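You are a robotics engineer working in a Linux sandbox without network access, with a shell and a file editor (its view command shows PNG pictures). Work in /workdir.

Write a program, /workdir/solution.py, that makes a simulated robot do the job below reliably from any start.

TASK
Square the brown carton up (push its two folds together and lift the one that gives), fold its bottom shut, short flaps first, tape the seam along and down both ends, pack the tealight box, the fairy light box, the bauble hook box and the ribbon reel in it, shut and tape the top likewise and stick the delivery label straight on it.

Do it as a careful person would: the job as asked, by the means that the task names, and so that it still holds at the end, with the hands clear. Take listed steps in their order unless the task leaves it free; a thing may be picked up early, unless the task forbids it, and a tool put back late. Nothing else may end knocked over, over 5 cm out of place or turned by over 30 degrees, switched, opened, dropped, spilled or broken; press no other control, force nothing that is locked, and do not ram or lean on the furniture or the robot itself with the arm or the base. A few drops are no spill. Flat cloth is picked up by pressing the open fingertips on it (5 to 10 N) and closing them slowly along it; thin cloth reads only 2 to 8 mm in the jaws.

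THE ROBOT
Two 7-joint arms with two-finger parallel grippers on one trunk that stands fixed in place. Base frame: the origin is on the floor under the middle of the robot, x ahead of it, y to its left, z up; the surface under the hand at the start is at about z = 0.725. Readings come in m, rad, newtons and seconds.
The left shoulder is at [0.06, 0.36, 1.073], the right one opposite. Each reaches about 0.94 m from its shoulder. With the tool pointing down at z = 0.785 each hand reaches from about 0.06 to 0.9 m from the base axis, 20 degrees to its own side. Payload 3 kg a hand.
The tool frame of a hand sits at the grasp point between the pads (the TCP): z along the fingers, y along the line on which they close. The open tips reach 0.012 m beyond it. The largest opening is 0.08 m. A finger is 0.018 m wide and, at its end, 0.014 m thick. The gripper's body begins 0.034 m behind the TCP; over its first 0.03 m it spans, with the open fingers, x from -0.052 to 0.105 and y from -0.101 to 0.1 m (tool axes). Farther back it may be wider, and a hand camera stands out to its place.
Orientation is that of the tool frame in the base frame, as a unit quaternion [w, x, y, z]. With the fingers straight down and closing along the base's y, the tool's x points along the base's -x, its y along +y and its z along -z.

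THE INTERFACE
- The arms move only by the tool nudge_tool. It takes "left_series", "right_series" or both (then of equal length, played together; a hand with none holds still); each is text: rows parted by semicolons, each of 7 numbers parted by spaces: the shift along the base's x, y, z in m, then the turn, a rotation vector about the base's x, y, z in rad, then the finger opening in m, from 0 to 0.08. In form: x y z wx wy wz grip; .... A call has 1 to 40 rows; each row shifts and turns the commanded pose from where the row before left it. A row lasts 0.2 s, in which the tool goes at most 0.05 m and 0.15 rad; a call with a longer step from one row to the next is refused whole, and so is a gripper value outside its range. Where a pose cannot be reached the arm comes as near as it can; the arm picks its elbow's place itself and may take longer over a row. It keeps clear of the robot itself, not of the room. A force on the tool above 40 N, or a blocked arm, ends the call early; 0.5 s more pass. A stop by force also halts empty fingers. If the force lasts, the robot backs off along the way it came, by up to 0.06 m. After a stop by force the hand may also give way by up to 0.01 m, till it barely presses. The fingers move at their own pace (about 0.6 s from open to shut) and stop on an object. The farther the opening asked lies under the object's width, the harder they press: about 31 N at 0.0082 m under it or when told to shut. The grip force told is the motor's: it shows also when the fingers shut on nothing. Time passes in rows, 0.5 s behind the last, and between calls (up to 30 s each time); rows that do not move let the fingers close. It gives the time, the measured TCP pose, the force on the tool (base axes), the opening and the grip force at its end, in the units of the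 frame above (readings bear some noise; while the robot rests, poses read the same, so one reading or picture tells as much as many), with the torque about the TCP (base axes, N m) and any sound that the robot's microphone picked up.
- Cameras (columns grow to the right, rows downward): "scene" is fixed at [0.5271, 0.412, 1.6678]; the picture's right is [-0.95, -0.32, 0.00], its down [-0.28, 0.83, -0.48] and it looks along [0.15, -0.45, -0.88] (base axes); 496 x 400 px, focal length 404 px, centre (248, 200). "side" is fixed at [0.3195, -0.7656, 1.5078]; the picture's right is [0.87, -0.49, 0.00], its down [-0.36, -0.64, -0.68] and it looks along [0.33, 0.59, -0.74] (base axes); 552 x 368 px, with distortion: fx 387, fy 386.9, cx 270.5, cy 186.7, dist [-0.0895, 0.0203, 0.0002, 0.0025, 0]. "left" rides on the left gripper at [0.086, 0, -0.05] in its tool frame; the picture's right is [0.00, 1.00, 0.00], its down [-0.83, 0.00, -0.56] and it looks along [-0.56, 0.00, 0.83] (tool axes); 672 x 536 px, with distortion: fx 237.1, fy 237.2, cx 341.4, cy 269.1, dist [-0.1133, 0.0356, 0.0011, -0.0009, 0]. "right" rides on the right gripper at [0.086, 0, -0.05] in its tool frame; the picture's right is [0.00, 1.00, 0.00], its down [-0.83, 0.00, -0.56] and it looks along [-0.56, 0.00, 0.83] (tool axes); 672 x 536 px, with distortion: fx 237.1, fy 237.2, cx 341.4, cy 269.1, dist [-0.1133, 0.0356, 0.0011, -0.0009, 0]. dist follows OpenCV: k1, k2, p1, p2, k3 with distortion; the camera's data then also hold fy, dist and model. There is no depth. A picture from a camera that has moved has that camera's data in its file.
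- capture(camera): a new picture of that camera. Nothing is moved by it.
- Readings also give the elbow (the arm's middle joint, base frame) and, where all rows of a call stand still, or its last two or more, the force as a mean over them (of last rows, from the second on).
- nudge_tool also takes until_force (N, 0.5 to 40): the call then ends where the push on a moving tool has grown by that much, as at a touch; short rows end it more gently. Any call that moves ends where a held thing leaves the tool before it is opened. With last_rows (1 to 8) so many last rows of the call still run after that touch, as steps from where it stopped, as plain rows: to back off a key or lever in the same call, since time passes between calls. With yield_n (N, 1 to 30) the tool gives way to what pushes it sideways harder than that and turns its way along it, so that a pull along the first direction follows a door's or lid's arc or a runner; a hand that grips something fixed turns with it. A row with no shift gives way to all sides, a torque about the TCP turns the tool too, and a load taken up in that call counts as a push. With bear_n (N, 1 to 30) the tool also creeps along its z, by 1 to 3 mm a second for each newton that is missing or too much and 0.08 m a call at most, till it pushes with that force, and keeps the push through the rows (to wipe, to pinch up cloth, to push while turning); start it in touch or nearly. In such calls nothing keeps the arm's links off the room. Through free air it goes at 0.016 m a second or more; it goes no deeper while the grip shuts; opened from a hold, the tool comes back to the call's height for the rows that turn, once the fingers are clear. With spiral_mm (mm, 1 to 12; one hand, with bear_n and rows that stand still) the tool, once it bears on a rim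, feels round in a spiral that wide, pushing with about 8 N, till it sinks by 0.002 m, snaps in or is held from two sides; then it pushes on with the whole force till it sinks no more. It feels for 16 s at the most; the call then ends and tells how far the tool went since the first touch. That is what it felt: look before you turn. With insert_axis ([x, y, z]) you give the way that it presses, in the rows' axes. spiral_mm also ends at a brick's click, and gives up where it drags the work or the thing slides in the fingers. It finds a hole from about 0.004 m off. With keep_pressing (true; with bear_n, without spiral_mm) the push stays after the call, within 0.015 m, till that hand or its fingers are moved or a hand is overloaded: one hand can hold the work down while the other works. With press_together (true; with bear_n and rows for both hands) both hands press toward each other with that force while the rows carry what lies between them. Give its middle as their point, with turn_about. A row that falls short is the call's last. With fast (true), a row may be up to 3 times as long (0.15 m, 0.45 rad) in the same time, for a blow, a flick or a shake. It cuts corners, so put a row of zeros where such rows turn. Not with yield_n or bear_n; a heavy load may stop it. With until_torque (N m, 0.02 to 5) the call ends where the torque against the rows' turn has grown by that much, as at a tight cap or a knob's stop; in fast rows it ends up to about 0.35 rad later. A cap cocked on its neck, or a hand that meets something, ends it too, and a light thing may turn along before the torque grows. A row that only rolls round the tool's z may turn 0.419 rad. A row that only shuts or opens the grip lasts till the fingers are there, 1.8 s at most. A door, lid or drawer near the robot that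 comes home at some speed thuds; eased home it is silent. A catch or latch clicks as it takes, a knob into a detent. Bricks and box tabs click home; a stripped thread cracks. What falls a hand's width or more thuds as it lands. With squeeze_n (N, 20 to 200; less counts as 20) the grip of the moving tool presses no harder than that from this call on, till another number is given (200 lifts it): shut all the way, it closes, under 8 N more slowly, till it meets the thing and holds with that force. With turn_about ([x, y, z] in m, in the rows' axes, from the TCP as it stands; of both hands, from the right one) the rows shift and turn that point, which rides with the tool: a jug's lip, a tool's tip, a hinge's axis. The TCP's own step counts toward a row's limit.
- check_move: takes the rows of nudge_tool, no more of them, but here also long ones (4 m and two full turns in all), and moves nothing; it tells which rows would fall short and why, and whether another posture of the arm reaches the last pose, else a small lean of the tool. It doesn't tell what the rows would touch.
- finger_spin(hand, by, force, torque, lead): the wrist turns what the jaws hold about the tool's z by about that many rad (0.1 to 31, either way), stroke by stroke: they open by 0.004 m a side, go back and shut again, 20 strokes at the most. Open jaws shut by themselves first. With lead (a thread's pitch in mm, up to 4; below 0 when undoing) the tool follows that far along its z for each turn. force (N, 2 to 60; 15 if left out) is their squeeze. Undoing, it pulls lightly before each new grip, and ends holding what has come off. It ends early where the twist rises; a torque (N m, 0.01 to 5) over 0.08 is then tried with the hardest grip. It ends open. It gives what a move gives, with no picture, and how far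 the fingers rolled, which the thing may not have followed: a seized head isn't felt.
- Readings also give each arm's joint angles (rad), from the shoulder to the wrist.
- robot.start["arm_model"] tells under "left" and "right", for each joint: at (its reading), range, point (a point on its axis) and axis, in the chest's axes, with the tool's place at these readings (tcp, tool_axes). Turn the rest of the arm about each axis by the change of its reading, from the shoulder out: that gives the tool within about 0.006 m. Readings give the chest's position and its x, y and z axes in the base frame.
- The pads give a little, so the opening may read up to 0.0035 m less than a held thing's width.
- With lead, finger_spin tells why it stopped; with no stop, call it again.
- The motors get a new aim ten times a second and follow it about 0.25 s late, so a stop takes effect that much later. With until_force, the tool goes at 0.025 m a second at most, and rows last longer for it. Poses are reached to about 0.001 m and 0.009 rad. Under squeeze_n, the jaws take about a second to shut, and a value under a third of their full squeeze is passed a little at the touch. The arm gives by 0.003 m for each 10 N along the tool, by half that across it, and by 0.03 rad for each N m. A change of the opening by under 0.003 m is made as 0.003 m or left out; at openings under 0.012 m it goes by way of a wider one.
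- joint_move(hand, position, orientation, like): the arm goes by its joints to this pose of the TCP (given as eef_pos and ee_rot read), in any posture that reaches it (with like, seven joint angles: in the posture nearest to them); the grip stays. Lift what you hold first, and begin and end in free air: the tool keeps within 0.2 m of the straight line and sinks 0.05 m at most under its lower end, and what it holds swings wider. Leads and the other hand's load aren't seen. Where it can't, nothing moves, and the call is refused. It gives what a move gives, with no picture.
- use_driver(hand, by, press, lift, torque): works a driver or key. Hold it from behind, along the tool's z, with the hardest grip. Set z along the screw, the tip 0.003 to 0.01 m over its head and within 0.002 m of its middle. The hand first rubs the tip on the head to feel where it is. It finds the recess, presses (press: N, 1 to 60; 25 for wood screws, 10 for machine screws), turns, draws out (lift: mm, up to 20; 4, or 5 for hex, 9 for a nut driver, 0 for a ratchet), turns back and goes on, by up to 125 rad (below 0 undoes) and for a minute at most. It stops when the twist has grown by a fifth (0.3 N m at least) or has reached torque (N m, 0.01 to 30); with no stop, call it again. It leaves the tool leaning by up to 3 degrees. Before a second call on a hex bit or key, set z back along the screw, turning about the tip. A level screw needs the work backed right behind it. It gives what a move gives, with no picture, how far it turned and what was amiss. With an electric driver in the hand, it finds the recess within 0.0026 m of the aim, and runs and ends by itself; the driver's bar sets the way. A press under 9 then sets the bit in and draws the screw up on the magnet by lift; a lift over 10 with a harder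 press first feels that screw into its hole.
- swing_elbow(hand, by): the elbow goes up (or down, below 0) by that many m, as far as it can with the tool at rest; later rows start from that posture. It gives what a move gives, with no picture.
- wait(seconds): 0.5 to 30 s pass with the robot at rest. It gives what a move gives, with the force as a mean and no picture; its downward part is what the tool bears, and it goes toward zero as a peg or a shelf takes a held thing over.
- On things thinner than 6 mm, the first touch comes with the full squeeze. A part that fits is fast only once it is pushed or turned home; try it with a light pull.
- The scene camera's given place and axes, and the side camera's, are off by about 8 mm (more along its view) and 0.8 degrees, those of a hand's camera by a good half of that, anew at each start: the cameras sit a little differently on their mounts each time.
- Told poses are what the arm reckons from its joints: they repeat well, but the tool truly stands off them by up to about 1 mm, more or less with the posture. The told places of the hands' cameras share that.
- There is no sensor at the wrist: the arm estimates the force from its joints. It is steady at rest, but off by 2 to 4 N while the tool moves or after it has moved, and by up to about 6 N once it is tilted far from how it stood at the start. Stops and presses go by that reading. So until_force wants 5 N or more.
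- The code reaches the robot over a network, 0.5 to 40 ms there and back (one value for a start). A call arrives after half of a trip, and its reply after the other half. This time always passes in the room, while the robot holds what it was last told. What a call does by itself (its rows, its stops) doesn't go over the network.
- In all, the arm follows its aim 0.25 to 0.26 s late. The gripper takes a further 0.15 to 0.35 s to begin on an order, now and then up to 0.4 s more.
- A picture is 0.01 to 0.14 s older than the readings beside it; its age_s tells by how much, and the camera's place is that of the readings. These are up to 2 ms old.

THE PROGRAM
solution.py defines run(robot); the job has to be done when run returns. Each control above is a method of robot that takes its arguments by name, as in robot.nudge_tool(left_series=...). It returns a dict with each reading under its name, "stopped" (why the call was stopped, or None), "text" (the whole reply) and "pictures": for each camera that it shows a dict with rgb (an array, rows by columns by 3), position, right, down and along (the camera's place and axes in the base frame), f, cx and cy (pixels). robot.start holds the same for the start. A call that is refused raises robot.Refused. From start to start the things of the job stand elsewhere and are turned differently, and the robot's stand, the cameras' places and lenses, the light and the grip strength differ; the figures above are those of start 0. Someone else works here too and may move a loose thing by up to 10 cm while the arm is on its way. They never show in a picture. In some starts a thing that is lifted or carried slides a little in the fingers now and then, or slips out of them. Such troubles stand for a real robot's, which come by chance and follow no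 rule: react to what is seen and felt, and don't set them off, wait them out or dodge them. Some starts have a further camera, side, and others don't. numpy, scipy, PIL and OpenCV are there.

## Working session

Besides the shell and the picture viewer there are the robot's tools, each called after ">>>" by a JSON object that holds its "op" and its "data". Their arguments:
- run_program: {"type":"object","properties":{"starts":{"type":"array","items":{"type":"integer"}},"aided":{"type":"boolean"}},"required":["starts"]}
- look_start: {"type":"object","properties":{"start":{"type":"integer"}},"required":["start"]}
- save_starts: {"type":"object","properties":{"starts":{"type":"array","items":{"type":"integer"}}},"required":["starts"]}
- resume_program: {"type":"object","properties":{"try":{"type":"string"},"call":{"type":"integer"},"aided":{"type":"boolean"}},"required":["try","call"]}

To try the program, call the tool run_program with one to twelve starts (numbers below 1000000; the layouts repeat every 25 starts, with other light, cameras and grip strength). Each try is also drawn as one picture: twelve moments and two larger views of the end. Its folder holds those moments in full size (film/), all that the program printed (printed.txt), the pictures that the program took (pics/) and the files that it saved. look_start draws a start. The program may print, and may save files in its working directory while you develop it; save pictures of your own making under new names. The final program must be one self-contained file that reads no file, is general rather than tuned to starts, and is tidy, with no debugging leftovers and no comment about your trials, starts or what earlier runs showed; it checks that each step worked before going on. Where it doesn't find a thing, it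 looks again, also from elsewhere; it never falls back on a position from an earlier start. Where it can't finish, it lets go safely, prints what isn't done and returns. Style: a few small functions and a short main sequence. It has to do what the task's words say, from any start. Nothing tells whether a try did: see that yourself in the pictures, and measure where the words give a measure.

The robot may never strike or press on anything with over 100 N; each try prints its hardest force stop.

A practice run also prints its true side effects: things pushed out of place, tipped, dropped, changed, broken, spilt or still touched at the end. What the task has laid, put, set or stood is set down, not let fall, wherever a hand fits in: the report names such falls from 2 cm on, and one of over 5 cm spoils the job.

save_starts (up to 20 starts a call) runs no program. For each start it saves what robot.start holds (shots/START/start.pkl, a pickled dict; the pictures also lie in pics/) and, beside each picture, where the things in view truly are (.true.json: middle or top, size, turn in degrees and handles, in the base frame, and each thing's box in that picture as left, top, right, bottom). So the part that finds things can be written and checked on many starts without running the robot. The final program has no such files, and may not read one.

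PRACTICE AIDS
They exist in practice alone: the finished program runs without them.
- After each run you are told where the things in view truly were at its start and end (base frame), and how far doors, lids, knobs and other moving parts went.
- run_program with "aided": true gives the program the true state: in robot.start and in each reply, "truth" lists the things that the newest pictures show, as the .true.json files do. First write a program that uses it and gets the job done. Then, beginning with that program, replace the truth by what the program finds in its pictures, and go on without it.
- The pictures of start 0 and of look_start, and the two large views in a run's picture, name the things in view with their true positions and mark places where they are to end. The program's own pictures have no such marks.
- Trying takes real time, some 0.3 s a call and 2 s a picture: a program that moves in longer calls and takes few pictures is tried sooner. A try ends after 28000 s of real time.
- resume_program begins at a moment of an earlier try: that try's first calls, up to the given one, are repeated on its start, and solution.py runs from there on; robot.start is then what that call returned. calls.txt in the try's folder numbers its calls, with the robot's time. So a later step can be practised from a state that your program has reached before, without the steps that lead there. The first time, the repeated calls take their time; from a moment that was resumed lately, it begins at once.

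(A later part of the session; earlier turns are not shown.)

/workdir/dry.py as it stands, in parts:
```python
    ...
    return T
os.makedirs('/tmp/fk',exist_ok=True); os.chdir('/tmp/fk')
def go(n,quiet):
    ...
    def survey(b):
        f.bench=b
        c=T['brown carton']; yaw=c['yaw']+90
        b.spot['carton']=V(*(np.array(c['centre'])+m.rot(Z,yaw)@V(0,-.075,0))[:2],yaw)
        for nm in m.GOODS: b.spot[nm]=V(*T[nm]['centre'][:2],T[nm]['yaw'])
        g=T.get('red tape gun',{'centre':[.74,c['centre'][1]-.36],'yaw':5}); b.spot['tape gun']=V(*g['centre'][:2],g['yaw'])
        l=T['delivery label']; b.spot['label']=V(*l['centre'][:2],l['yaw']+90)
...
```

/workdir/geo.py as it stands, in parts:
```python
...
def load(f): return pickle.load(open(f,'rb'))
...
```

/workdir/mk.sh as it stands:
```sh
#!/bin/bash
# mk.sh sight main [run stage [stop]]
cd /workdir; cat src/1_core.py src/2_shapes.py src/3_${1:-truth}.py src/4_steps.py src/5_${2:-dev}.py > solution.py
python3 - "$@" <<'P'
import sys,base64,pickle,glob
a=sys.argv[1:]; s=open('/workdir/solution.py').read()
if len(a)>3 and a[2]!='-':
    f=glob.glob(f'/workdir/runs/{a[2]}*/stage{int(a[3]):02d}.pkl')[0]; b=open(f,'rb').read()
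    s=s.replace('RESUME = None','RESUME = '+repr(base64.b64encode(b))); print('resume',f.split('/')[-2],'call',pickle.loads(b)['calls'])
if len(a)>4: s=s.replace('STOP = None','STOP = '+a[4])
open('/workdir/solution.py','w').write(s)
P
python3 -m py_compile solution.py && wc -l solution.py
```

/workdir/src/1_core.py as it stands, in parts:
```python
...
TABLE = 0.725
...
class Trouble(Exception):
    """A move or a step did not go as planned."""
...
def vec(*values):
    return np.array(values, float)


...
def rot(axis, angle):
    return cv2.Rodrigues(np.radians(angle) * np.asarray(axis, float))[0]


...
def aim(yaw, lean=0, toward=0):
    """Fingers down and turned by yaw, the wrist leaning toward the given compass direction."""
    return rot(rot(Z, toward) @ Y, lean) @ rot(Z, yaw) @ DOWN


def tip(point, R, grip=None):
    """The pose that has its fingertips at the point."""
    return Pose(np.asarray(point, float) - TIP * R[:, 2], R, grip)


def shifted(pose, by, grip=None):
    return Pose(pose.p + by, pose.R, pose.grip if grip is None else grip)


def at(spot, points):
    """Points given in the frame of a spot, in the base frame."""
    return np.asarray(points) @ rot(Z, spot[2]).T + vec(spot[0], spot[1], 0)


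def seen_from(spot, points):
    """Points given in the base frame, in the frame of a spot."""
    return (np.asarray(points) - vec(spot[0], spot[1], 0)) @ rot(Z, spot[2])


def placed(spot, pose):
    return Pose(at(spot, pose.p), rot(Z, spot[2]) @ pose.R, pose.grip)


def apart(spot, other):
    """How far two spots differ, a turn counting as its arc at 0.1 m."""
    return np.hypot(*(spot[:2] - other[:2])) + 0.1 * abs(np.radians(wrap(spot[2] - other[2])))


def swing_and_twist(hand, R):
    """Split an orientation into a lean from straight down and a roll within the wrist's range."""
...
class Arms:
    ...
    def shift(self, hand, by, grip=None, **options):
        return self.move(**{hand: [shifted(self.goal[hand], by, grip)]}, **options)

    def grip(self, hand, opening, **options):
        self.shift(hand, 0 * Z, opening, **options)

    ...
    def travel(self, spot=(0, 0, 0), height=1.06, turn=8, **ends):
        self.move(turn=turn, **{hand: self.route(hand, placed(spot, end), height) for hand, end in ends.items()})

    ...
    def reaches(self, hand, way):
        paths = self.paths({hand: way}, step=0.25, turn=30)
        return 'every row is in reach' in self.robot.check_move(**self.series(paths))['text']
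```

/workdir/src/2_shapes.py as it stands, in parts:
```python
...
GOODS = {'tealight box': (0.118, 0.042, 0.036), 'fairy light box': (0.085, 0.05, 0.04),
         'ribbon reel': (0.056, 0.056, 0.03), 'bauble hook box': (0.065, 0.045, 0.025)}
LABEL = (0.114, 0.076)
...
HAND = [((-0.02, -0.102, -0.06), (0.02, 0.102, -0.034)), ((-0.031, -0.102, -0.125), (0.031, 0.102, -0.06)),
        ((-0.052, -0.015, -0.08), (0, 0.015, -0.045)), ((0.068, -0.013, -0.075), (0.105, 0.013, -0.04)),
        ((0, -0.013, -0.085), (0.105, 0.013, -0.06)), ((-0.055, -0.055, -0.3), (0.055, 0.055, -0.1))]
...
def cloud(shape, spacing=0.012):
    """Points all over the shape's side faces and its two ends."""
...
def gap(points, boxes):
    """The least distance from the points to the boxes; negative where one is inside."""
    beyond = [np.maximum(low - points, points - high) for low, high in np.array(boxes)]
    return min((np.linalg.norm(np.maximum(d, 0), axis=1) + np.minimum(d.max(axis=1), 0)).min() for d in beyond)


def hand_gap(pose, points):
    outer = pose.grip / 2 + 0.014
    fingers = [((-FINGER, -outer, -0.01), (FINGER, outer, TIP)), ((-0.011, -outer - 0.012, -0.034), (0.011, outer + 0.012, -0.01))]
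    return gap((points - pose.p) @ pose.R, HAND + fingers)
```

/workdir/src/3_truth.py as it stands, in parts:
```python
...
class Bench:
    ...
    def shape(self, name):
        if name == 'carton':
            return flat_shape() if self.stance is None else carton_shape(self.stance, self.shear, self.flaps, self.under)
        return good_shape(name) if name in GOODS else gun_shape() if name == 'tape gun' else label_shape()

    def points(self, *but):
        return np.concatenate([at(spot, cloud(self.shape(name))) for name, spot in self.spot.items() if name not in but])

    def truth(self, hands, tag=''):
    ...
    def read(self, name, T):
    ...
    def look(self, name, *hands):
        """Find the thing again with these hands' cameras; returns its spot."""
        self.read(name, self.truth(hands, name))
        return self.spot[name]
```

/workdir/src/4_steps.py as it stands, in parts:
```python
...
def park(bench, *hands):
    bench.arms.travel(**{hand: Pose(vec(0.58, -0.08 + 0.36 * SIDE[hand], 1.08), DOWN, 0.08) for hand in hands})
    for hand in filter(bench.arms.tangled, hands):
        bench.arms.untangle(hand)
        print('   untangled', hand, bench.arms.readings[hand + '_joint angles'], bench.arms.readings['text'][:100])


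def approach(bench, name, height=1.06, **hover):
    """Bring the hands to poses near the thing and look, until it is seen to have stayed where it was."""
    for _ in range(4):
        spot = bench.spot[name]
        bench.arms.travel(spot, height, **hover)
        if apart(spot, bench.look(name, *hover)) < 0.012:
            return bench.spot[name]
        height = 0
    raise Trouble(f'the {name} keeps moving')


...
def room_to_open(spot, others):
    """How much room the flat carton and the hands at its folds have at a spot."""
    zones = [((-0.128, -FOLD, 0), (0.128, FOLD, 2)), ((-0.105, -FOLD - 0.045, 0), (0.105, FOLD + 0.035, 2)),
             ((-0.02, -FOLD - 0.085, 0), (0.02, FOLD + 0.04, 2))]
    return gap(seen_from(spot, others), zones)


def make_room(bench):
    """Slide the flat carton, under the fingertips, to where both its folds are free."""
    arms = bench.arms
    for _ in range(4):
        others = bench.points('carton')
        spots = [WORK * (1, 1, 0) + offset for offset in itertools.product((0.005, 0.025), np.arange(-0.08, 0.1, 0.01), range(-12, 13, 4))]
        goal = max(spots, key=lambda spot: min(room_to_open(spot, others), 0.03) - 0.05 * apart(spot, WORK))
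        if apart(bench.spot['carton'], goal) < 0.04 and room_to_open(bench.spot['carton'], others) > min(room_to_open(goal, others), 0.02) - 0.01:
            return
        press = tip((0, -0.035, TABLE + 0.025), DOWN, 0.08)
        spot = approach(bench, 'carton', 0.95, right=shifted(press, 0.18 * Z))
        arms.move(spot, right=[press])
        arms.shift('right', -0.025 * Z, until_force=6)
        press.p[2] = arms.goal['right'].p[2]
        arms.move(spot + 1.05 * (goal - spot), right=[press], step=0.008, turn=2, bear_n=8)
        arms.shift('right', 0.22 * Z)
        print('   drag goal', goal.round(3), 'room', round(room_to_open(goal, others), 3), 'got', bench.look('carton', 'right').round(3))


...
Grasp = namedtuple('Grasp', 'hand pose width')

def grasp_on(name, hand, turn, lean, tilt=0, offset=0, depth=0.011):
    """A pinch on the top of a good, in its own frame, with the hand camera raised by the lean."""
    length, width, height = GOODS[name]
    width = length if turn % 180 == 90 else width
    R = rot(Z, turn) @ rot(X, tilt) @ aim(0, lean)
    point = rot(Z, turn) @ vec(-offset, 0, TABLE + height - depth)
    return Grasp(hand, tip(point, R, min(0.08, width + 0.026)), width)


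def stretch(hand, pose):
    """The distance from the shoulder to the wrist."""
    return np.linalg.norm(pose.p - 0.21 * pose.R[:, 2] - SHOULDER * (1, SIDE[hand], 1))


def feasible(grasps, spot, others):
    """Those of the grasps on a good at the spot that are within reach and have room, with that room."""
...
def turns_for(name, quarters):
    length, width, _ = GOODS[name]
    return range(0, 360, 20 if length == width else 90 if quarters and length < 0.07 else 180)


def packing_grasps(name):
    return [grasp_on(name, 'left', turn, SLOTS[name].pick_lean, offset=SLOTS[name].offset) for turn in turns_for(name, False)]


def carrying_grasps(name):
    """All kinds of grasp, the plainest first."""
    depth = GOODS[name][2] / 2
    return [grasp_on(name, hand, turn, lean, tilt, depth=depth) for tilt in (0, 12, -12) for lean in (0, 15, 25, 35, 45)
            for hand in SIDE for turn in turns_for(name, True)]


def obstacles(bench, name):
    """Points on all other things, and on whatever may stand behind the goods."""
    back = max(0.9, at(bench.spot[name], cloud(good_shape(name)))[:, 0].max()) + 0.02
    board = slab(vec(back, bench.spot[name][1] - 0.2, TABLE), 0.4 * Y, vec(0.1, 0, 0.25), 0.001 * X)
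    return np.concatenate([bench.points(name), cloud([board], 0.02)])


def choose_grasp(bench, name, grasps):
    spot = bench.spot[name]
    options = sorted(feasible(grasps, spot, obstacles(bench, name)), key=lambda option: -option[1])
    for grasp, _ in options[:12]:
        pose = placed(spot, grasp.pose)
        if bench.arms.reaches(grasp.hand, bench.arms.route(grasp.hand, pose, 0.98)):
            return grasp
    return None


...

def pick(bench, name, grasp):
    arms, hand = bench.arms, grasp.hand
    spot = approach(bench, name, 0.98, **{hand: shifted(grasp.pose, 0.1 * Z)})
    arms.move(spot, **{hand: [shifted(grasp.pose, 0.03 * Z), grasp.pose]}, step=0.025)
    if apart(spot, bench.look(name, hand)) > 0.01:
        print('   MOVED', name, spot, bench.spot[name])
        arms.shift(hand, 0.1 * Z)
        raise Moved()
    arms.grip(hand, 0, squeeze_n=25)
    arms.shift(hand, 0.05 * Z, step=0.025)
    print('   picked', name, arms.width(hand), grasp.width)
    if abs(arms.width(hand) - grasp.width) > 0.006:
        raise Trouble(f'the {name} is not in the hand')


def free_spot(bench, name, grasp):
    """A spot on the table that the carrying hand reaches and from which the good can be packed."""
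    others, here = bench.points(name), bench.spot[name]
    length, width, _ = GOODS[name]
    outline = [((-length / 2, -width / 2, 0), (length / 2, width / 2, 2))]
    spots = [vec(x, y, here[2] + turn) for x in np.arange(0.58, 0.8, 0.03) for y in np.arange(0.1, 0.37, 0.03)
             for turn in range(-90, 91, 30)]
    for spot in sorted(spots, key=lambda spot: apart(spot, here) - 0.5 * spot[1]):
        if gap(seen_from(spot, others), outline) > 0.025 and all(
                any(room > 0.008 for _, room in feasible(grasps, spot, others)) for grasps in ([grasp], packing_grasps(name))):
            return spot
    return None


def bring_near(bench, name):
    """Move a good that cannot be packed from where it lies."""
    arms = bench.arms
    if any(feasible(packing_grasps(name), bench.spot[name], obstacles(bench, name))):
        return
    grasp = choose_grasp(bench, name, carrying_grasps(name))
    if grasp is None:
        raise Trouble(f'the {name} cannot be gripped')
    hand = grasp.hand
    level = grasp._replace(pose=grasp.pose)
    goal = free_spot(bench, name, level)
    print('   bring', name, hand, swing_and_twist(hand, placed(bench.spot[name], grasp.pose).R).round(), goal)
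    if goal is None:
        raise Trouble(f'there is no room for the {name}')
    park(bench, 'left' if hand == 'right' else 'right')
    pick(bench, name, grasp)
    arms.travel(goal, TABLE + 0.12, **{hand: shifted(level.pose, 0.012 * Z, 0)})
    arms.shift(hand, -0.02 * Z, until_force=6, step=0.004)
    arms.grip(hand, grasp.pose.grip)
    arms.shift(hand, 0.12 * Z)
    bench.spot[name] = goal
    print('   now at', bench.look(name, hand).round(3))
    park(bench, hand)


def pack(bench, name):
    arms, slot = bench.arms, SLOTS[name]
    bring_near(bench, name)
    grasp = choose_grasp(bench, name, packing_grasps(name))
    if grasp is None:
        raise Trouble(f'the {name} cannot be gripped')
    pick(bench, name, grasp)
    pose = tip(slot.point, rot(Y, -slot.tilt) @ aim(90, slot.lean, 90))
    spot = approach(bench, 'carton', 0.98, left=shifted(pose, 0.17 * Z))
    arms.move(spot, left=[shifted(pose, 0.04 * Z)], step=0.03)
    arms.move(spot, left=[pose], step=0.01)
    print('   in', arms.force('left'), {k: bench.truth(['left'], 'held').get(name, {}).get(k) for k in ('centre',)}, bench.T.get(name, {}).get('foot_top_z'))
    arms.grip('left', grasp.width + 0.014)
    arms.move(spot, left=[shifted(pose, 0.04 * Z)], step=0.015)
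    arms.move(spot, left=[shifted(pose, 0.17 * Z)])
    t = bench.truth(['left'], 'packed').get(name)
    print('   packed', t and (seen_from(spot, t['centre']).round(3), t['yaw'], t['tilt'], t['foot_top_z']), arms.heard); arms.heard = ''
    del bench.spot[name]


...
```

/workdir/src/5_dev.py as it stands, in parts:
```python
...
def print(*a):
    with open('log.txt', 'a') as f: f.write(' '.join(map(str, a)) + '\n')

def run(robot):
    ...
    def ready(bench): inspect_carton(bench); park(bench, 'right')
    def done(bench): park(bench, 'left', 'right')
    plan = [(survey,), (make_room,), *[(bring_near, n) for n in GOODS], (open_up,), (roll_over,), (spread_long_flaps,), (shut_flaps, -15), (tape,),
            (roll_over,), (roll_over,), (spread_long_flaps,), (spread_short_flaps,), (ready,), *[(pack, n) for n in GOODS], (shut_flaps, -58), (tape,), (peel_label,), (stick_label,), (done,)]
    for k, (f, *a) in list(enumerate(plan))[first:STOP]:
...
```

```bash
cd /workdir && ./mk.sh truth dev - - 7 && (python3 dry.py $(seq 0 12) 2>&1 | grep -v "^==" > /tmp/a.txt & python3 dry.py $(seq 13 24) 2>&1 | grep -v "^==" > /tmp/b.txt; wait); cat /tmp/a.txt /tmp/b.txt | sed 's/np.float64//g' | cut -c1-170; python3 - <<'P'
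import json,glob
for n in range(25):
    T={}
    for f in glob.glob(f'/workdir/shots/{n}/pics/*.true.json'):
        for t in json.load(open(f))['things']: T[t['name']]=t
    print(n,' '.join(f"{k[:4]}({T[k]['centre'][0]:.2f},{T[k]['centre'][1]:.2f},{T[k]['yaw']:.0f})" for k in ('brown carton','tealight box','fairy light box','ribbon reel','bauble hook box','red tape gun','delivery label') if k in T))
P
```

```text
981 solution.py
   drag goal [ 0.64 -0.12  0.  ] room 0.016 got [ 0.642 -0.12   0.5  ]
   bring bauble hook box left [   9.  -44.    0. -169.] [  0.79   0.37 -79.  ]
!! bring_near:864/park:392/f:952 left short 0.198 at [0.58  0.28  1.092] [ 1.36  0.32 -1.55  2.28 -2.07 -0.55  2.05]
start 0 done 33 calls 101 s
   drag goal [  0.64  -0.09 -12.  ] room 0.021 got [  0.642  -0.09  -11.611]
   bring tealight box left [ -0. -12.   0. -91.] [  0.79   0.22 -91.  ]
!! hit ((0.001), 'right', 'tape gun') open_up:498/follow_folds:470/f:952
!! hit ((0.005), 'right', 'tape gun') open_up:501/f:952
start 1 done 33 calls 95 s
   drag goal [  0.64  -0.2  -12.  ] room 0.013 got [  0.641  -0.199 -11.889]
   bring bauble hook box left [  -8.  -24.    0. -199.] [   0.79    0.25 -109.  ]
start 2 done 33 calls 99 s
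   drag goal [  0.64  -0.11 -12.  ] room 0.011 got [  0.642  -0.11  -11.667]
   bring bauble hook box left [ -15.  -23.    0. -187.] [   0.79    0.34 -100.  ]
!! hit ((-0.002), 'right', 'tape gun') open_up:498/follow_folds:470/f:952
!! hit ((-0.003), 'right', 'tape gun') open_up:501/f:952
start 3 done 33 calls 100 s
   bring ribbon reel left [ -13.  -33.    0. -201.] [  0.76   0.37 -41.  ]
TROUBLE the bauble hook box cannot be gripped ['run:978', 'bring_near:849']
start 4 done 10 calls 26 s
   drag goal [ 0.64 -0.13 -8.  ] room 0.036 got [ 0.642 -0.128 -7.444]
   bring tealight box left [  -2.  -25.    0. -185.] [ 0.67  0.37 -5.  ]
   bring bauble hook box left [  -1.  -35.    0. -181.] [  0.79   0.16 -91.  ]
start 5 done 43 calls 125 s
   drag goal [  0.64  -0.21 -12.  ] room 0.013 got [  0.641  -0.21  -11.194]
   bring tealight box left [  -7.  -13.    0. -210.] [  0.79   0.13 -30.  ]
   bring bauble hook box right [ -1. -35.   0. 179.] [ 0.58  0.19 89.  ]
!! arms near ((0.024), (0.024), (0.116)) bring_near:861/f:952
!! arms near ((-0.02), (-0.02), (0.022)) bring_near:864/park:392/f:952
start 6 done 43 calls 126 s
   drag goal [ 0.64 -0.14 -8.  ] room 0.01 got [ 0.642 -0.139 -7.222]
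   bring ribbon reel left [ -17.  -31.    0. -209.] [  0.79   0.31 -49.  ]
start 7 done 33 calls 102 s
   drag goal [  0.64  -0.22 -12.  ] room 0.034 got [  0.641  -0.22  -11.417]
   bring bauble hook box left [  -7.  -24.    0. -197.] [ 0.79  0.16 73.  ]
start 8 done 33 calls 100 s
   drag goal [ 0.64 -0.14 -8.  ] room 0.033 got [ 0.642 -0.142 -7.778]
   bring ribbon reel right [ 12. -33.   0. 200.] [  0.79   0.1  -20.  ]
start 9 done 33 calls 102 s
   drag goal [  0.64  -0.21 -12.  ] room 0.004 got [  0.642  -0.21  -11.667]
   bring ribbon reel left [ -11.  -23.    0. -205.] [  0.79   0.16 135.  ]
   bring bauble hook box right [ -5. -45.   0. 174.] [  0.7    0.19 174.  ]
!! arms near ((0.017), (0.017), (0.111)) bring_near:861/f:952
!! arms near ((-0.048), (-0.048), (-0.023)) bring_near:864/park:392/f:952
start 10 done 43 calls 125 s
   drag goal [  0.64  -0.15 -12.  ] room 0.019 got [  0.642  -0.15  -11.667]
   bring ribbon reel left [ -18.  -30.    0. -211.] [ 0.79  0.22 29.  ]
start 11 done 33 calls 101 s
   drag goal [  0.64  -0.11 -12.  ] room 0.03 got [  0.641  -0.109 -11.472]
   bring fairy light box left [  -6.  -10.    0. -121.] [   0.79    0.16 -121.  ]
TROUBLE the bauble hook box cannot be gripped ['run:978', 'bring_near:849']
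start 12 done 15 calls 28 s
   drag goal [  0.64  -0.17 -12.  ] room 0.012 got [  0.642  -0.17  -11.472]
   bring fairy light box left [  -6.  -24.    0. -193.] [  0.79   0.34 -13.  ]
start 13 done 33 calls 100 s
   drag goal [  0.64  -0.12 -12.  ] room 0.003 got [  0.641  -0.119 -11.722]
   bring fairy light box left [  -5.  -24.    0. -192.] [  0.79   0.31 168.  ]
   bring bauble hook box left [  -6.  -36.    0. -169.] [0.67 0.31 7.  ]
!! bring_near:864/park:392/f:952 left short 0.285 at [0.58  0.28  1.104] [-1.28  0.15  1.08  2.13 -2.83 -0.55  2.05]
!! hit ((0.006), 'right', 'tape gun') open_up:498/follow_folds:470/f:952
!! hit ((0.006), 'right', 'tape gun') open_up:501/f:952
start 14 done 43 calls 124 s
   drag goal [  0.64  -0.14 -12.  ] room 0.022 got [  0.642  -0.14  -11.111]
   bring ribbon reel left [  -0.  -35.    0. -180.] [ 0.73  0.37 80.  ]
start 15 done 33 calls 102 s
   drag goal [  0.64  -0.17 -12.  ] room -0.002 got [  0.641  -0.17  -11.222]
!! hit ((-0.001), 'right', 'tape gun') open_up:478/f:952
!! hit ((-0.003), 'right', 'tape gun') open_up:481/f:952
!! hit ((-0.002), 'right', 'tape gun') open_up:485/f:952
!! hit ((-0.002), 'right', 'tape gun') open_up:488/f:952
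!! hit ((0.0), 'right', 'tape gun') open_up:488/f:952
!! hit ((0.001), 'right', 'tape gun') open_up:488/f:952
start 16 done 23 calls 76 s
   drag goal [ 0.64 -0.14 -8.  ] room 0.043 got [ 0.641 -0.14  -7.556]
   bring fairy light box left [  -3.  -15.    0. -191.] [  0.79   0.37 -11.  ]
   bring bauble hook box left [   5.  -36.    0. -151.] [ 0.67  0.37 25.  ]
start 17 done 43 calls 122 s
   drag goal [ 0.64 -0.14  4.  ] room 0.035 got [ 0.642 -0.142  3.889]
start 18 done 23 calls 75 s
   drag goal [  0.64  -0.19 -12.  ] room 0.024 got [  0.643  -0.19  -11.25 ]
TROUBLE the fairy light box cannot be gripped ['run:978', 'bring_near:849']
start 19 done 5 calls 9 s
   drag goal [ 0.64 -0.22 -8.  ] room 0.022 got [ 0.641 -0.22  -8.472]
   bring tealight box left [-15.   1.   0.  88.] [  0.76   0.1  -92.  ]
start 20 done 33 calls 93 s
   drag goal [  0.64  -0.19 -12.  ] room -0.001 got [  0.641  -0.191 -11.25 ]
   bring bauble hook box left [ -18.  -21.    0. -194.] [   0.79    0.28 -107.  ]
!! hit ((-0.001), 'right', 'tape gun') open_up:478/f:952
!! hit ((-0.004), 'right', 'tape gun') open_up:481/f:952
!! hit ((-0.004), 'right', 'tape gun') open_up:485/f:952
!! hit ((-0.003), 'right', 'tape gun') open_up:488/f:952
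!! hit ((-0.0), 'right', 'tape gun') open_up:488/f:952
!! hit ((0.003), 'right', 'tape gun') open_up:488/f:952
start 21 done 33 calls 102 s
   drag goal [ 0.64 -0.2  -4.  ] room 0.012 got [ 0.642 -0.199 -3.889]
   bring bauble hook box left [ -30.  -35.    0. -204.] [  0.79   0.19 151.  ]
!! low ((0.009), 'left') bring_near:857/pick:816/f:952
!! low ((0.009), 'left') bring_near:857/pick:821/f:952
start 22 done 33 calls 101 s
   drag goal [  0.64  -0.14 -12.  ] room 0.016 got [  0.642  -0.139 -11.25 ]
TROUBLE the fairy light box cannot be gripped ['run:978', 'bring_near:849']
start 23 done 5 calls 9 s
   drag goal [ 0.64 -0.14 -4.  ] room 0.031 got [ 0.641 -0.14  -3.611]
TROUBLE the fairy light box cannot be gripped ['run:978', 'bring_near:849']
start 24 done 5 calls 8 s
0 brow(0.68,-0.05,-72) teal(0.61,0.19,-115) fair(0.72,0.16,15) ribb(0.67,0.32,-57) baub(0.91,0.11,-79) red (0.84,-0.39,-12) deli(0.72,-0.57,-86)
1 brow(0.72,-0.01,-88) teal(0.83,0.18,-91) fair(0.68,0.29,-162) ribb(0.70,0.18,64) baub(0.81,0.36,52) deli(0.74,-0.63,-107)
2 brow(0.69,-0.10,-98) teal(0.64,0.24,-108) fair(0.70,0.09,-83) ribb(0.78,0.10,-10) baub(0.89,0.19,-109) deli(0.76,-0.65,-84)
3 brow(0.70,-0.02,-90) teal(0.55,0.25,84) fair(0.77,0.15,-94) ribb(0.71,0.30,-17) baub(0.85,0.22,-100) red (0.72,-0.38,5) deli(0.80,-0.55,-90)
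4 brow(0.65,-0.11,-96) teal(0.69,0.09,111) fair(0.71,0.25,48) ribb(0.93,0.25,-41) baub(0.90,0.13,-139) red (0.72,-0.48,-4) deli(0.88,-0.64,-104)
5 brow(0.70,0.03,-78) teal(0.91,0.28,-5) fair(0.67,0.21,38) ribb(0.81,0.36,74) baub(0.88,0.10,-91) red (0.77,-0.41,10) deli(0.72,-0.61,-83)
6 brow(0.66,-0.13,-73) teal(0.81,0.06,-30) fair(0.63,0.07,159) ribb(0.68,0.21,-162) baub(0.88,-0.11,89) red (0.74,-0.48,3) deli(0.84,-0.66,-124)
7 brow(0.69,-0.05,-70) teal(0.68,0.34,114) fair(0.75,0.15,-110) ribb(0.91,0.23,-49) baub(0.63,0.13,-94) deli(0.88,-0.59,-90)
8 brow(0.66,-0.16,-81) teal(0.63,0.10,77) fair(0.68,0.24,135) ribb(0.80,0.31,147) baub(0.87,0.20,73) deli(0.70,-0.69,-108)
9 brow(0.70,-0.12,-90) teal(0.60,0.23,-2) fair(0.79,0.21,-32) ribb(0.88,-0.04,-20) baub(0.69,0.15,-144) red (0.72,-0.48,5) deli(0.80,-0.65,-90)
10 brow(0.70,-0.12,-90) teal(0.58,0.08,-46) fair(0.77,0.29,66) ribb(0.89,0.17,135) baub(0.90,-0.08,174) red (0.72,-0.48,5) deli(0.80,-0.65,-90)
11 brow(0.70,-0.07,-90) teal(0.60,0.15,-17) fair(0.68,0.30,-131) ribb(0.90,0.11,29) baub(0.74,0.11,51) deli(0.80,-0.59,-90)
12 brow(0.66,-0.01,-83) teal(0.61,0.29,-156) fair(0.83,0.15,-121) ribb(0.76,0.27,-65) baub(0.86,-0.05,-133) red (0.73,-0.41,9) deli(0.75,-0.59,-97)
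13 brow(0.69,-0.11,-83) teal(0.69,0.23,125) fair(0.91,0.27,-13) ribb(0.84,0.06,-133) baub(0.68,0.10,146) red (0.76,-0.44,3) deli(0.88,-0.60,-108)
14 brow(0.68,-0.01,-92) teal(0.60,0.18,62) fair(0.87,0.19,168) ribb(0.75,0.19,165) baub(0.86,0.01,7) deli(0.91,-0.59,-87)
15 brow(0.69,-0.06,-70) teal(0.64,0.27,-41) fair(0.82,0.32,35) ribb(0.94,0.25,80) baub(0.71,0.14,117) deli(0.80,-0.62,-117)
16 brow(0.67,-0.10,-74) teal(0.61,0.10,-28) fair(0.70,0.23,105) ribb(0.79,0.11,152) baub(0.59,0.27,30) red (0.70,-0.45,2) deli(0.83,-0.66,-69)
17 brow(0.65,-0.07,-82) teal(0.69,0.26,-172) fair(0.87,0.33,-11) ribb(0.76,0.14,-106) baub(0.92,0.18,25) red (0.83,-0.43,2) deli(0.89,-0.62,-105)
18 brow(0.70,-0.12,-90) teal(0.57,0.19,88) fair(0.69,0.22,-19) ribb(0.82,0.06,21) baub(0.78,0.29,-85) deli(0.80,-0.65,-90)
19 brow(0.72,-0.11,-75) teal(0.69,0.10,149) fair(0.87,0.07,130) ribb(0.88,0.27,176) baub(0.72,0.23,42) deli(0.79,-0.70,-71)
20 brow(0.71,-0.15,-115) teal(0.78,0.07,-92) fair(0.74,0.22,-150) ribb(0.86,0.24,118) baub(0.61,0.07,55) deli(0.86,-0.66,-94)
21 brow(0.66,-0.14,-75) teal(0.62,0.19,171) fair(0.66,0.09,-53) ribb(0.77,0.18,-128) baub(0.81,0.00,-107) red (0.71,-0.48,26) deli(0.71,-0.71,-71)
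22 brow(0.72,-0.10,-90) teal(0.64,0.17,5) fair(0.72,0.09,3) ribb(0.60,0.06,-159) baub(0.90,0.09,151) red (0.76,-0.48,0) deli(0.80,-0.66,-101)
23 brow(0.70,-0.05,-75) teal(0.69,0.16,-128) fair(0.90,0.33,-43) ribb(0.76,0.33,-84) baub(0.84,0.20,-99) deli(0.73,-0.64,-78)
24 brow(0.68,-0.08,-80) teal(0.70,0.33,-105) fair(0.84,0.04,-63) ribb(0.79,0.19,-11) baub(0.81,0.34,-67) red (0.84,-0.44,3) deli(0.82,-0.60,-95)
```

```bash
cd /workdir && python3 - <<'P'
import re
def rep(a,b):
    global s
    assert s.count(a)==1,(s.count(a),a); s=s.replace(a,b)
f='src/2_shapes.py'; s=open(f).read()
rep("""         'ribbon reel': (0.056, 0.056, 0.03), 'bauble hook box': (0.065, 0.045, 0.025)}""","""         'bauble hook box': (0.065, 0.045, 0.025), 'ribbon reel': (0.056, 0.056, 0.03)}""")
rep("""def hand_gap(pose, points):
""","""def hand_gap(pose, points):
    \"\"\"How near the hand comes to the points or to the table.\"\"\"
""")
rep("""    return gap((points - pose.p) @ pose.R, HAND + fingers)""","""    lowest = pose.p[2] + (np.array(HAND) * pose.R[2]).min(axis=1).sum(axis=1).min()
    return min(gap((points - pose.p) @ pose.R, HAND + fingers), lowest - TABLE - 0.004)""")
open(f,'w').write(s)
f='src/4_steps.py'; s=open(f).read()
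rep("vec(0.58, -0.08 + 0.36 * SIDE[hand], 1.08)","vec(0.52, -0.04 + 0.45 * SIDE[hand], 1.08)")
rep("""    for _ in range(4):
        others = bench.points('carton')
""","""    for _ in range(7):
        others = bench.points('carton')
""")
rep("""        if apart(bench.spot['carton'], goal) < 0.04 and""","""        if room_to_open(goal, others) < 0.012:
            move_aside(bench, min(GOODS, key=lambda name: room_to_open(goal, bench.points_of(name))))
            continue
        if apart(bench.spot['carton'], goal) < 0.04 and""")
rep(s[s.index("def grasp_on("):s.index("def stretch(")],'''def grasp_on(name, hand, turn, lean, tilt=0, skew=0, offset=0, depth=0.011):
    """A pinch on the top of a good, in its own frame; a positive lean raises the hand camera."""
    length, width, height = GOODS[name]
    width = length if turn % 180 == 90 else width
    R = rot(Z, turn + skew) @ rot(X, tilt) @ aim(0, lean)
    point = rot(Z, turn) @ vec(-offset, 0, TABLE + height - depth)
    return Grasp(hand, tip(point, R, min(0.08, width + 0.026 + abs(skew) / 2000)), width)


''')
rep(s[s.index("def carrying_grasps("):s.index("def obstacles(")],'''def carrying_grasps(name):
    """All kinds of grasp, the plainest first."""
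    length, width, height = GOODS[name]
    slants = ((0, 0),) if length == width else ((0, 0), (0, 15), (0, -15), (12, 0), (-12, 0), *itertools.product((12, -12), (15, -15)))
    return [grasp_on(name, hand, turn, lean, tilt, skew, depth=min(height / 2, height - 0.016))
            for hand in SIDE for tilt, skew in slants for lean in (0, -12, -22, -28, 15, 25, 35, 45, 55)
            for turn in turns_for(name, True) if skew == 0 or turn % 180 == 0]


''')
rep(s[s.index("def free_spot("):s.index("def pack(")],'''def free_spot(bench, name, grasp):
    """A spot clear of the carton's work that the carrying hand reaches and from which the good can be packed."""
    others, here = bench.points(name), bench.spot[name]
    length, width, _ = GOODS[name]
    outline = [((-length / 2, -width / 2, 0), (length / 2, width / 2, 2))]
    spots = [vec(x, y, here[2] + turn) for x in np.arange(0.57, 0.79, 0.03) for y in np.arange(0.13, 0.41, 0.03)
             for turn in range(-90, 91, 30)]
    for spot in sorted(spots, key=lambda spot: 0.3 * apart(spot, here) - min(spot[1], 0.25) + max(spot[0], 0.72)):
        if gap(seen_from(spot, others), outline) > 0.03 and all(
                any(room > 0.005 for _, room in feasible(grasps, spot, others)) for grasps in ([grasp], packing_grasps(name))):
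            return spot
    raise Trouble(f'there is no room for the {name}')


def move_aside(bench, name):
    arms = bench.arms
    grasp = choose_grasp(bench, name, carrying_grasps(name))
    hand, goal = grasp.hand, free_spot(bench, name, grasp)
    print('   bring', name, hand, swing_and_twist(hand, placed(bench.spot[name], grasp.pose).R).round(), goal)
    park(bench, 'left' if hand == 'right' else 'right')
    pick(bench, name, grasp)
    arms.travel(goal, TABLE + 0.12, **{hand: shifted(grasp.pose, 0.012 * Z, 0)})
    arms.shift(hand, -0.02 * Z, until_force=6, step=0.004)
    arms.grip(hand, grasp.pose.grip)
    arms.shift(hand, 0.12 * Z)
    bench.spot[name] = goal
    print('   now at', bench.look(name, hand).round(3))
    park(bench, hand)


def bring_near(bench, name):
    """Move a good that cannot be packed from where it lies."""
    if not any(feasible(packing_grasps(name), bench.spot[name], obstacles(bench, name))):
        move_aside(bench, name)


''')
rep("""    if grasp is None:
        raise Trouble(f'the {name} cannot be gripped')
    pick(bench, name, grasp)
    pose = tip(slot""","""    pick(bench, name, grasp)
    pose = tip(slot""")
rep("""            return grasp
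    return None
""","""            return grasp
    raise Trouble(f'the {name} cannot be gripped')
""")
rep("if abs(arms.width(hand) - grasp.width) > 0.006:","if not -0.006 < arms.width(hand) - grasp.width < 0.012:")
open(f,'w').write(s)
f='src/3_truth.py'; s=open(f).read()
rep("""    def points(self, *but):
        return np.concatenate([at(spot, cloud(self.shape(name))) for name, spot in self.spot.items() if name not in but])
""","""    def points_of(self, name):
        return at(self.spot[name], cloud(self.shape(name)))

    def points(self, but):
        return np.concatenate([self.points_of(name) for name in self.spot if name != but])
""")
open(f,'w').write(s)
P
cat > dryall.sh <<'E'
#!/bin/bash
cd /workdir; (python3 dry.py $(seq 0 12) 2>&1 | grep -v "^==" > /tmp/a.txt & python3 dry.py $(seq 13 24) 2>&1 | grep -v "^==" > /tmp/b.txt; wait); cat /tmp/a.txt /tmp/b.txt | sed 's/np.float64//g' | cut -c1-170
E
chmod +x dryall.sh; sed -i "s/'yaw':5})/'yaw':5}); g=GUNS.get(n%25,g)/; s/^os.makedirs/GUNS={1:{'centre':[.758,-.41],'yaw':9},7:{'centre':[.769,-.429],'yaw':-4},18:{'centre':[.725,-.483],'yaw':5}}\nos.makedirs/; s/c\['centre'\]\[1\]-.36\]/max(-.48,c['centre'][1]-.39)]/" dry.py; ./mk.sh truth dev - - 7; time ./dryall.sh
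```

```text
986 solution.py
   drag goal [ 0.64 -0.12  0.  ] room 0.016 got [ 0.642 -0.12   0.5  ]
   bring bauble hook box left [   9.  -44.    0. -169.] [  0.57   0.31 -79.  ]
start 0 done 33 calls 101 s
   drag goal [ 0.64 -0.13 -8.  ] room 0.03 got [ 0.642 -0.129 -7.722]
   bring tealight box left [-21.  -5.   0. -76.] [  0.57   0.25 -91.  ]
start 1 done 33 calls 96 s
   drag goal [  0.64  -0.2  -12.  ] room 0.019 got [  0.641  -0.199 -11.889]
   bring bauble hook box left [ -7. -21.   0. -19.] [   0.72    0.37 -109.  ]
start 2 done 33 calls 92 s
   bring fairy light box left [  0.  -0.   0. -94.] [  0.63   0.22 -94.  ]
   drag goal [  0.64  -0.08 -12.  ] room 0.026 got [  0.642  -0.08  -11.667]
   bring bauble hook box left [ -2. -12.   0. -10.] [   0.72    0.4  -100.  ]
!! hit ((-0.002), 'right', 'tape gun') open_up:506/follow_folds:478/f:957
!! hit ((-0.003), 'right', 'tape gun') open_up:509/f:957
start 3 done 43 calls 112 s
   bring tealight box left [  0.  -0.   0. -69.] [  0.6    0.25 111.  ]
   drag goal [ 0.64 -0.14 -8.  ] room 0.049 got [ 0.64  -0.141 -7.944]
   bring bauble hook box left [   6.  -36.    0. -150.] [   0.72    0.37 -139.  ]
   bring ribbon reel left [ -13.  -33.    0. -201.] [  0.63   0.4  -41.  ]
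start 4 done 53 calls 142 s
   drag goal [ 0.64 -0.13 -8.  ] room 0.036 got [ 0.642 -0.128 -7.444]
   bring tealight box left [  -2.  -25.    0. -185.] [ 0.69  0.37 -5.  ]
   bring bauble hook box left [  -1.  -35.    0. -181.] [  0.6    0.28 -91.  ]
start 5 done 43 calls 126 s
   drag goal [  0.64  -0.21 -12.  ] room 0.013 got [  0.641  -0.21  -11.194]
   bring tealight box left [ -6. -10.   0. -30.] [  0.72   0.31 -30.  ]
   bring bauble hook box right [ -1. -35.   0. 179.] [ 0.57  0.25 89.  ]
!! arms near ((-0.019), (-0.019), (0.04)) bring_near:871/move_aside:865/park:397/f:957
start 6 done 43 calls 117 s
   drag goal [ 0.64 -0.14 -4.  ] room 0.014 got [ 0.642 -0.139 -3.333]
   bring ribbon reel left [ -17.  -31.    0. -209.] [  0.63   0.25 -49.  ]
start 7 done 33 calls 103 s
   drag goal [  0.64  -0.21 -12.  ] room 0.016 got [  0.641  -0.211 -11.417]
   bring bauble hook box left [ -6. -21.   0. -17.] [ 0.72  0.37 73.  ]
start 8 done 33 calls 92 s
   drag goal [ 0.64 -0.14 -8.  ] room 0.033 got [ 0.642 -0.142 -7.778]
   bring ribbon reel right [ 12. -33.   0. 200.] [  0.57   0.13 -20.  ]
start 9 done 33 calls 103 s
   bring tealight box left [  0.  -0.   0. -46.] [  0.57   0.25 -46.  ]
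   drag goal [ 0.64 -0.14 -8.  ] room 0.048 got [ 0.642 -0.142 -7.778]
   bring bauble hook box right [ -5. -45.   0. 174.] [  0.72   0.19 204.  ]
   bring ribbon reel left [ -11.  -23.    0. -205.] [  0.69   0.34 135.  ]
start 10 done 53 calls 142 s
   drag goal [  0.64  -0.17 -12.  ] room 0.033 got [  0.642  -0.169 -11.667]
   bring ribbon reel left [ -18.  -30.    0. -211.] [ 0.57  0.28 29.  ]
!! bring_near:871/move_aside:860/f:957 left short 0.002 at [0.564 0.284 0.755] [-0.41  0.73  0.39  2.51 -0.24 -0.55 -3.62]
!! bring_near:871/move_aside:861/f:957 left short 0.002 at [0.564 0.284 0.755] [-0.41  0.73  0.39  2.51 -0.24 -0.55 -3.62]
start 11 done 33 calls 103 s
   drag goal [  0.64  -0.11 -12.  ] room 0.03 got [  0.641  -0.109 -11.472]
   bring fairy light box left [ 15. -16.   0.  44.] [   0.72    0.37 -151.  ]
   bring bauble hook box right [ 13. -21.   0. 212.] [   0.69    0.19 -133.  ]
start 12 done 43 calls 118 s
   drag goal [  0.64  -0.17 -12.  ] room 0.012 got [  0.642  -0.17  -11.472]
   bring fairy light box left [ -6. -27.   0. -13.] [  0.72   0.34 -13.  ]
start 13 done 33 calls 92 s
   drag goal [ 0.64 -0.13 -8.  ] room 0.013 got [ 0.641 -0.129 -7.833]
   bring fairy light box left [  -5.  -24.    0. -192.] [  0.72   0.28 168.  ]
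   bring bauble hook box left [  -5.  -35.    0. -188.] [0.6  0.31 7.  ]
start 14 done 43 calls 125 s
   drag goal [ 0.64 -0.14 -8.  ] room 0.03 got [ 0.642 -0.14  -7.222]
   bring ribbon reel left [  -0.  -35.    0. -180.] [ 0.72  0.37 80.  ]
start 15 done 33 calls 102 s
   bring tealight box left [  0.  -0.   0. -28.] [  0.72   0.34 -28.  ]
   drag goal [ 0.64 -0.1  12.  ] room 0.033 got [ 0.641 -0.102 12.111]
start 16 done 33 calls 92 s
   drag goal [ 0.64 -0.14 -8.  ] room 0.043 got [ 0.641 -0.14  -7.556]
   bring fairy light box left [ -2. -12.   0. -11.] [  0.72   0.37 -11.  ]
   bring bauble hook box left [   8.  -44.    0. -170.] [ 0.6   0.34 25.  ]
!! bring_near:871/move_aside:859/f:957 left short 0.046 at [0.592 0.339 0.773] [ 0.73  0.7  -0.54  2.5   0.17 -0.55 -2.71]
!! bring_near:871/move_aside:860/f:957 left short 0.048 at [0.592 0.339 0.765] [ 0.71  0.73 -0.52  2.48  0.18 -0.55 -2.71]
!! bring_near:871/move_aside:861/f:957 left short 0.048 at [0.592 0.339 0.765] [ 0.71  0.73 -0.52  2.48  0.18 -0.55 -2.71]
!! bring_near:871/move_aside:862/f:957 left short 0.037 at [0.592 0.339 0.805] [ 0.76  0.62 -0.6   2.55  0.12 -0.55 -2.71]
start 17 done 43 calls 116 s
   drag goal [ 0.64 -0.14  4.  ] room 0.035 got [ 0.642 -0.142  3.889]
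start 18 done 23 calls 75 s
   drag goal [  0.64  -0.19 -12.  ] room 0.031 got [  0.643  -0.19  -11.25 ]
   bring fairy light box left [-16. -23.   0. -35.] [  0.66   0.31 130.  ]
   bring bauble hook box left [  0.  -0.   0. -48.] [ 0.57  0.25 42.  ]
start 19 done 43 calls 109 s
   drag goal [  0.64  -0.21 -12.  ] room 0.012 got [  0.641  -0.21  -12.361]
   bring tealight box left [-12.   0.   0. -92.] [  0.63   0.25 -92.  ]
start 20 done 33 calls 94 s
   bring bauble hook box left [  -7.  -24.    0. -197.] [   0.72    0.28 -107.  ]
   bring fairy light box left [  0.  -0.   0. -53.] [  0.6    0.31 -53.  ]
   drag goal [ 0.64 -0.14 -4.  ] room 0.03 got [ 0.641 -0.142 -3.472]
start 21 done 43 calls 117 s
   drag goal [ 0.64 -0.2  -4.  ] room 0.012 got [ 0.642 -0.199 -3.889]
   bring bauble hook box left [ -17.  -31.    0. -209.] [  0.72   0.28 151.  ]
start 22 done 33 calls 102 s
   drag goal [  0.64  -0.15 -12.  ] room 0.028 got [  0.642  -0.149 -11.25 ]
   bring fairy light box left [-13. -25.   0. -28.] [  0.66   0.28 -43.  ]
   bring bauble hook box left [  -2.  -15.    0. -189.] [  0.69   0.4  -99.  ]
start 23 done 43 calls 118 s
   drag goal [ 0.64 -0.14 -4.  ] room 0.031 got [ 0.641 -0.14  -3.611]
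   bring fairy light box left [-21. -19.   0. -48.] [  0.6    0.25 -63.  ]
start 24 done 33 calls 94 s
real	0m37.837s
user	0m57.900s
sys	0m1.278s
```

```bash
cd /workdir && python3 - <<'P'
import re
def rep(a,b):
    global s
    assert s.count(a)==1,(s.count(a),a); s=s.replace(a,b)
f='src/4_steps.py'; s=open(f).read()
rep("np.arange(0.13, 0.41, 0.03)","np.arange(0.13, 0.38, 0.03)")
rep("""packing_grasps(name))):
            return spot
""","""packing_grasps(name))):
            way = [shifted(placed(place, grasp.pose), lift * Z) for place, lift in ((here, 0.22), (here, 0.1), (spot, 0.1), (spot, 0), (spot, 0.32))]
            if bench.arms.reaches(grasp.hand, way):
                return spot
""")
rep("""    grasp = choose_grasp(bench, name, carrying_grasps(name))
""","""    park(bench, 'left', 'right')
    grasp = choose_grasp(bench, name, carrying_grasps(name))
""")
rep("""    park(bench, 'left' if hand == 'right' else 'right')
""","")
rep("for y in np.arange(0.13, 0.38, 0.03)\n             for turn","for turn in range(-90, 91, 30)\n             for y in np.arange(0.13, 0.38 if grasp.hand == 'left' else 0.2, 0.03)]\nXX")
s=re.sub(r"XX in range\(-90, 91, 30\)\]\n","",s)
open(f,'w').write(s)
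P
./mk.sh truth dev; time ./dryall.sh | grep -v "drag goal\|fold_long_flaps\|take_gun\|put_gun_back\|run_tape:7.*/roll\|stick_label\|bring " | awk '{k=$0} !(k in s){print; s[k]=1}' | head -70
```

```text
988 solution.py
!! hit ((0.006), 'right', 'label') roll_over:548/f:959
!! arms near ((-0.006), (-0.006), (0.049)) tape:743/run_tape:727/f:959
start 0 done 242 calls 694 s
!! arms near ((0.022), (0.059), (0.022)) shut_flaps:644/fold_short_flaps:614/sweep:591/f:959
!! arms near ((0.022), (0.059), (0.022)) shut_flaps:644/fold_short_flaps:614/sweep:594/f:959
!! arms near ((-0.008), (-0.008), (0.045)) tape:743/run_tape:727/f:959
!! arms near ((0.028), (0.112), (0.028)) spread_short_flaps:608/sweep:589/approach:407/f:959
!! arms near ((0.028), (0.058), (0.028)) shut_flaps:644/fold_short_flaps:614/sweep:591/f:959
!! arms near ((0.029), (0.059), (0.029)) shut_flaps:644/fold_short_flaps:614/sweep:594/f:959
!! peel_label:905/f:959 right short 0.059 at [ 0.649 -0.6    0.816] [-0.76  0.73  0.31  2.19 -0.19 -0.55 -1.72]
!! peel_label:906/f:959 right short 0.057 at [ 0.656 -0.602  0.816] [-0.75  0.74  0.3   2.17 -0.18 -0.55 -1.72]
!! peel_label:907/f:959 right short 0.040 at [ 0.696 -0.614  0.823] [-0.67  0.79  0.26  2.04 -0.13 -0.55 -1.72]
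!! peel_label:908/f:959 right short 0.040 at [ 0.695 -0.614  0.828] [-0.67  0.78  0.26  2.06 -0.13 -0.55 -1.72]
!! peel_label:909/f:959 right short 0.025 at [ 0.671 -0.606  0.912] [-0.73  0.54  0.33  2.25 -0.08 -0.55 -1.72]
start 1 done 242 calls 690 s
!! arms near ((0.026), (0.059), (0.026)) shut_flaps:644/fold_short_flaps:614/sweep:591/f:959
!! arms near ((0.026), (0.059), (0.026)) shut_flaps:644/fold_short_flaps:614/sweep:594/f:959
start 2 done 243 calls 693 s
!! hit ((-0.002), 'right', 'tape gun') open_up:506/follow_folds:478/f:959
!! hit ((-0.003), 'right', 'tape gun') open_up:509/f:959
!! arms near ((0.014), (0.057), (0.014)) shut_flaps:644/fold_short_flaps:614/sweep:591/f:959
!! arms near ((0.014), (0.057), (0.014)) shut_flaps:644/fold_short_flaps:614/sweep:594/f:959
!! arms near ((0.026), (0.101), (0.026)) shut_flaps:644/fold_short_flaps:614/sweep:595/f:959
!! arms near ((-0.007), (-0.007), (0.042)) tape:743/run_tape:727/f:959
!! hit ((0.005), 'right', 'tape gun') roll_over:548/f:959
!! arms near ((0.022), (0.111), (0.022)) spread_short_flaps:608/sweep:589/approach:407/f:959
!! arms near ((0.024), (0.056), (0.024)) shut_flaps:644/fold_short_flaps:614/sweep:591/f:959
!! arms near ((0.025), (0.057), (0.025)) shut_flaps:644/fold_short_flaps:614/sweep:594/f:959
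!! park:397/f:959 right short 0.191 at [ 0.52 -0.49  1.08] [-1.76  0.27  1.44  2.16  2.83 -0.55 -3.62]
start 3 done 254 calls 720 s
!! arms near ((0.007), (0.056), (0.007)) shut_flaps:644/fold_short_flaps:614/sweep:591/f:959
!! arms near ((0.006), (0.056), (0.006)) shut_flaps:644/fold_short_flaps:614/sweep:594/f:959
!! arms near ((0.019), (0.1), (0.019)) shut_flaps:644/fold_short_flaps:614/sweep:595/f:959
!! arms near ((-0.005), (-0.005), (0.039)) tape:743/run_tape:727/f:959
!! arms near ((0.014), (0.11), (0.014)) spread_short_flaps:608/sweep:589/approach:407/f:959
!! arms near ((0.025), (0.11), (0.025)) spread_short_flaps:608/sweep:590/f:959
!! arms near ((0.019), (0.055), (0.019)) shut_flaps:644/fold_short_flaps:614/sweep:591/f:959
!! arms near ((0.019), (0.056), (0.019)) shut_flaps:644/fold_short_flaps:614/sweep:594/f:959
!! peel_label:905/f:959 right short 0.001 at [ 0.783 -0.621  0.807] [-0.64  1.08  0.36  1.68  0.   -0.55 -1.95]
start 4 done 263 calls 738 s
!! arms near ((0.015), (0.057), (0.015)) shut_flaps:644/fold_short_flaps:614/sweep:591/f:959
!! arms near ((0.015), (0.057), (0.015)) shut_flaps:644/fold_short_flaps:614/sweep:594/f:959
!! arms near ((0.027), (0.101), (0.027)) shut_flaps:644/fold_short_flaps:614/sweep:595/f:959
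!! arms near ((0.025), (0.056), (0.025)) shut_flaps:644/fold_short_flaps:614/sweep:591/f:959
start 5 done 253 calls 731 s
!! arms near ((0.015), (0.015), (0.097)) bring_near:873/move_aside:867/park:397/f:959
!! arms near ((0.017), (0.21), (0.017)) shut_flaps:644/fold_short_flaps:614/sweep:589/approach:407/f:959
!! arms near ((0.026), (0.21), (0.026)) shut_flaps:644/fold_short_flaps:614/sweep:590/f:959
!! arms near ((0.018), (0.059), (0.018)) shut_flaps:644/fold_short_flaps:614/sweep:591/f:959
!! arms near ((0.018), (0.059), (0.018)) shut_flaps:644/fold_short_flaps:614/sweep:594/f:959
!! arms near ((0.026), (0.103), (0.026)) shut_flaps:644/fold_short_flaps:614/sweep:595/f:959
!! arms near ((0.014), (0.113), (0.014)) spread_short_flaps:608/sweep:589/approach:407/f:959
!! arms near ((0.026), (0.113), (0.026)) spread_short_flaps:608/sweep:590/f:959
!! arms near ((0.029), (0.291), (0.029)) shut_flaps:644/fold_short_flaps:614/sweep:589/approach:407/f:959
!! arms near ((0.024), (0.058), (0.024)) shut_flaps:644/fold_short_flaps:614/sweep:591/f:959
!! arms near ((0.024), (0.059), (0.024)) shut_flaps:644/fold_short_flaps:614/sweep:594/f:959
start 6 done 255 calls 728 s
start 7 done 243 calls 707 s
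!! arms near ((0.023), (0.059), (0.023)) shut_flaps:644/fold_short_flaps:614/sweep:591/f:959
!! arms near ((0.023), (0.059), (0.023)) shut_flaps:644/fold_short_flaps:614/sweep:594/f:959
!! arms near ((0.029), (0.112), (0.029)) spread_short_flaps:608/sweep:589/approach:407/f:959
!! arms near ((0.029), (0.058), (0.029)) shut_flaps:644/fold_short_flaps:614/sweep:591/f:959
start 8 done 246 calls 708 s
!! arms near ((0.026), (0.21), (0.026)) shut_flaps:644/fold_short_flaps:614/sweep:589/approach:407/f:959
!! arms near ((0.029), (0.059), (0.029)) shut_flaps:644/fold_short_flaps:614/sweep:591/f:959
!! arms near ((-0.006), (-0.006), (0.054)) tape:743/run_tape:727/f:959
!! arms near ((0.026), (0.113), (0.026)) spread_short_flaps:608/sweep:589/approach:407/f:959
!! park:397/f:959 right short 0.177 at [ 0.532 -0.467  1.098] [-1.72  0.24  1.51  2.15  2.83 -0.55 -3.62]
start 9 done 243 calls 705 s
!! arms near ((0.025), (0.059), (0.025)) shut_flaps:644/fold_short_flaps:614/sweep:591/f:959
real	1m55.381s
user	3m26.731s
sys	0m1.544s
```

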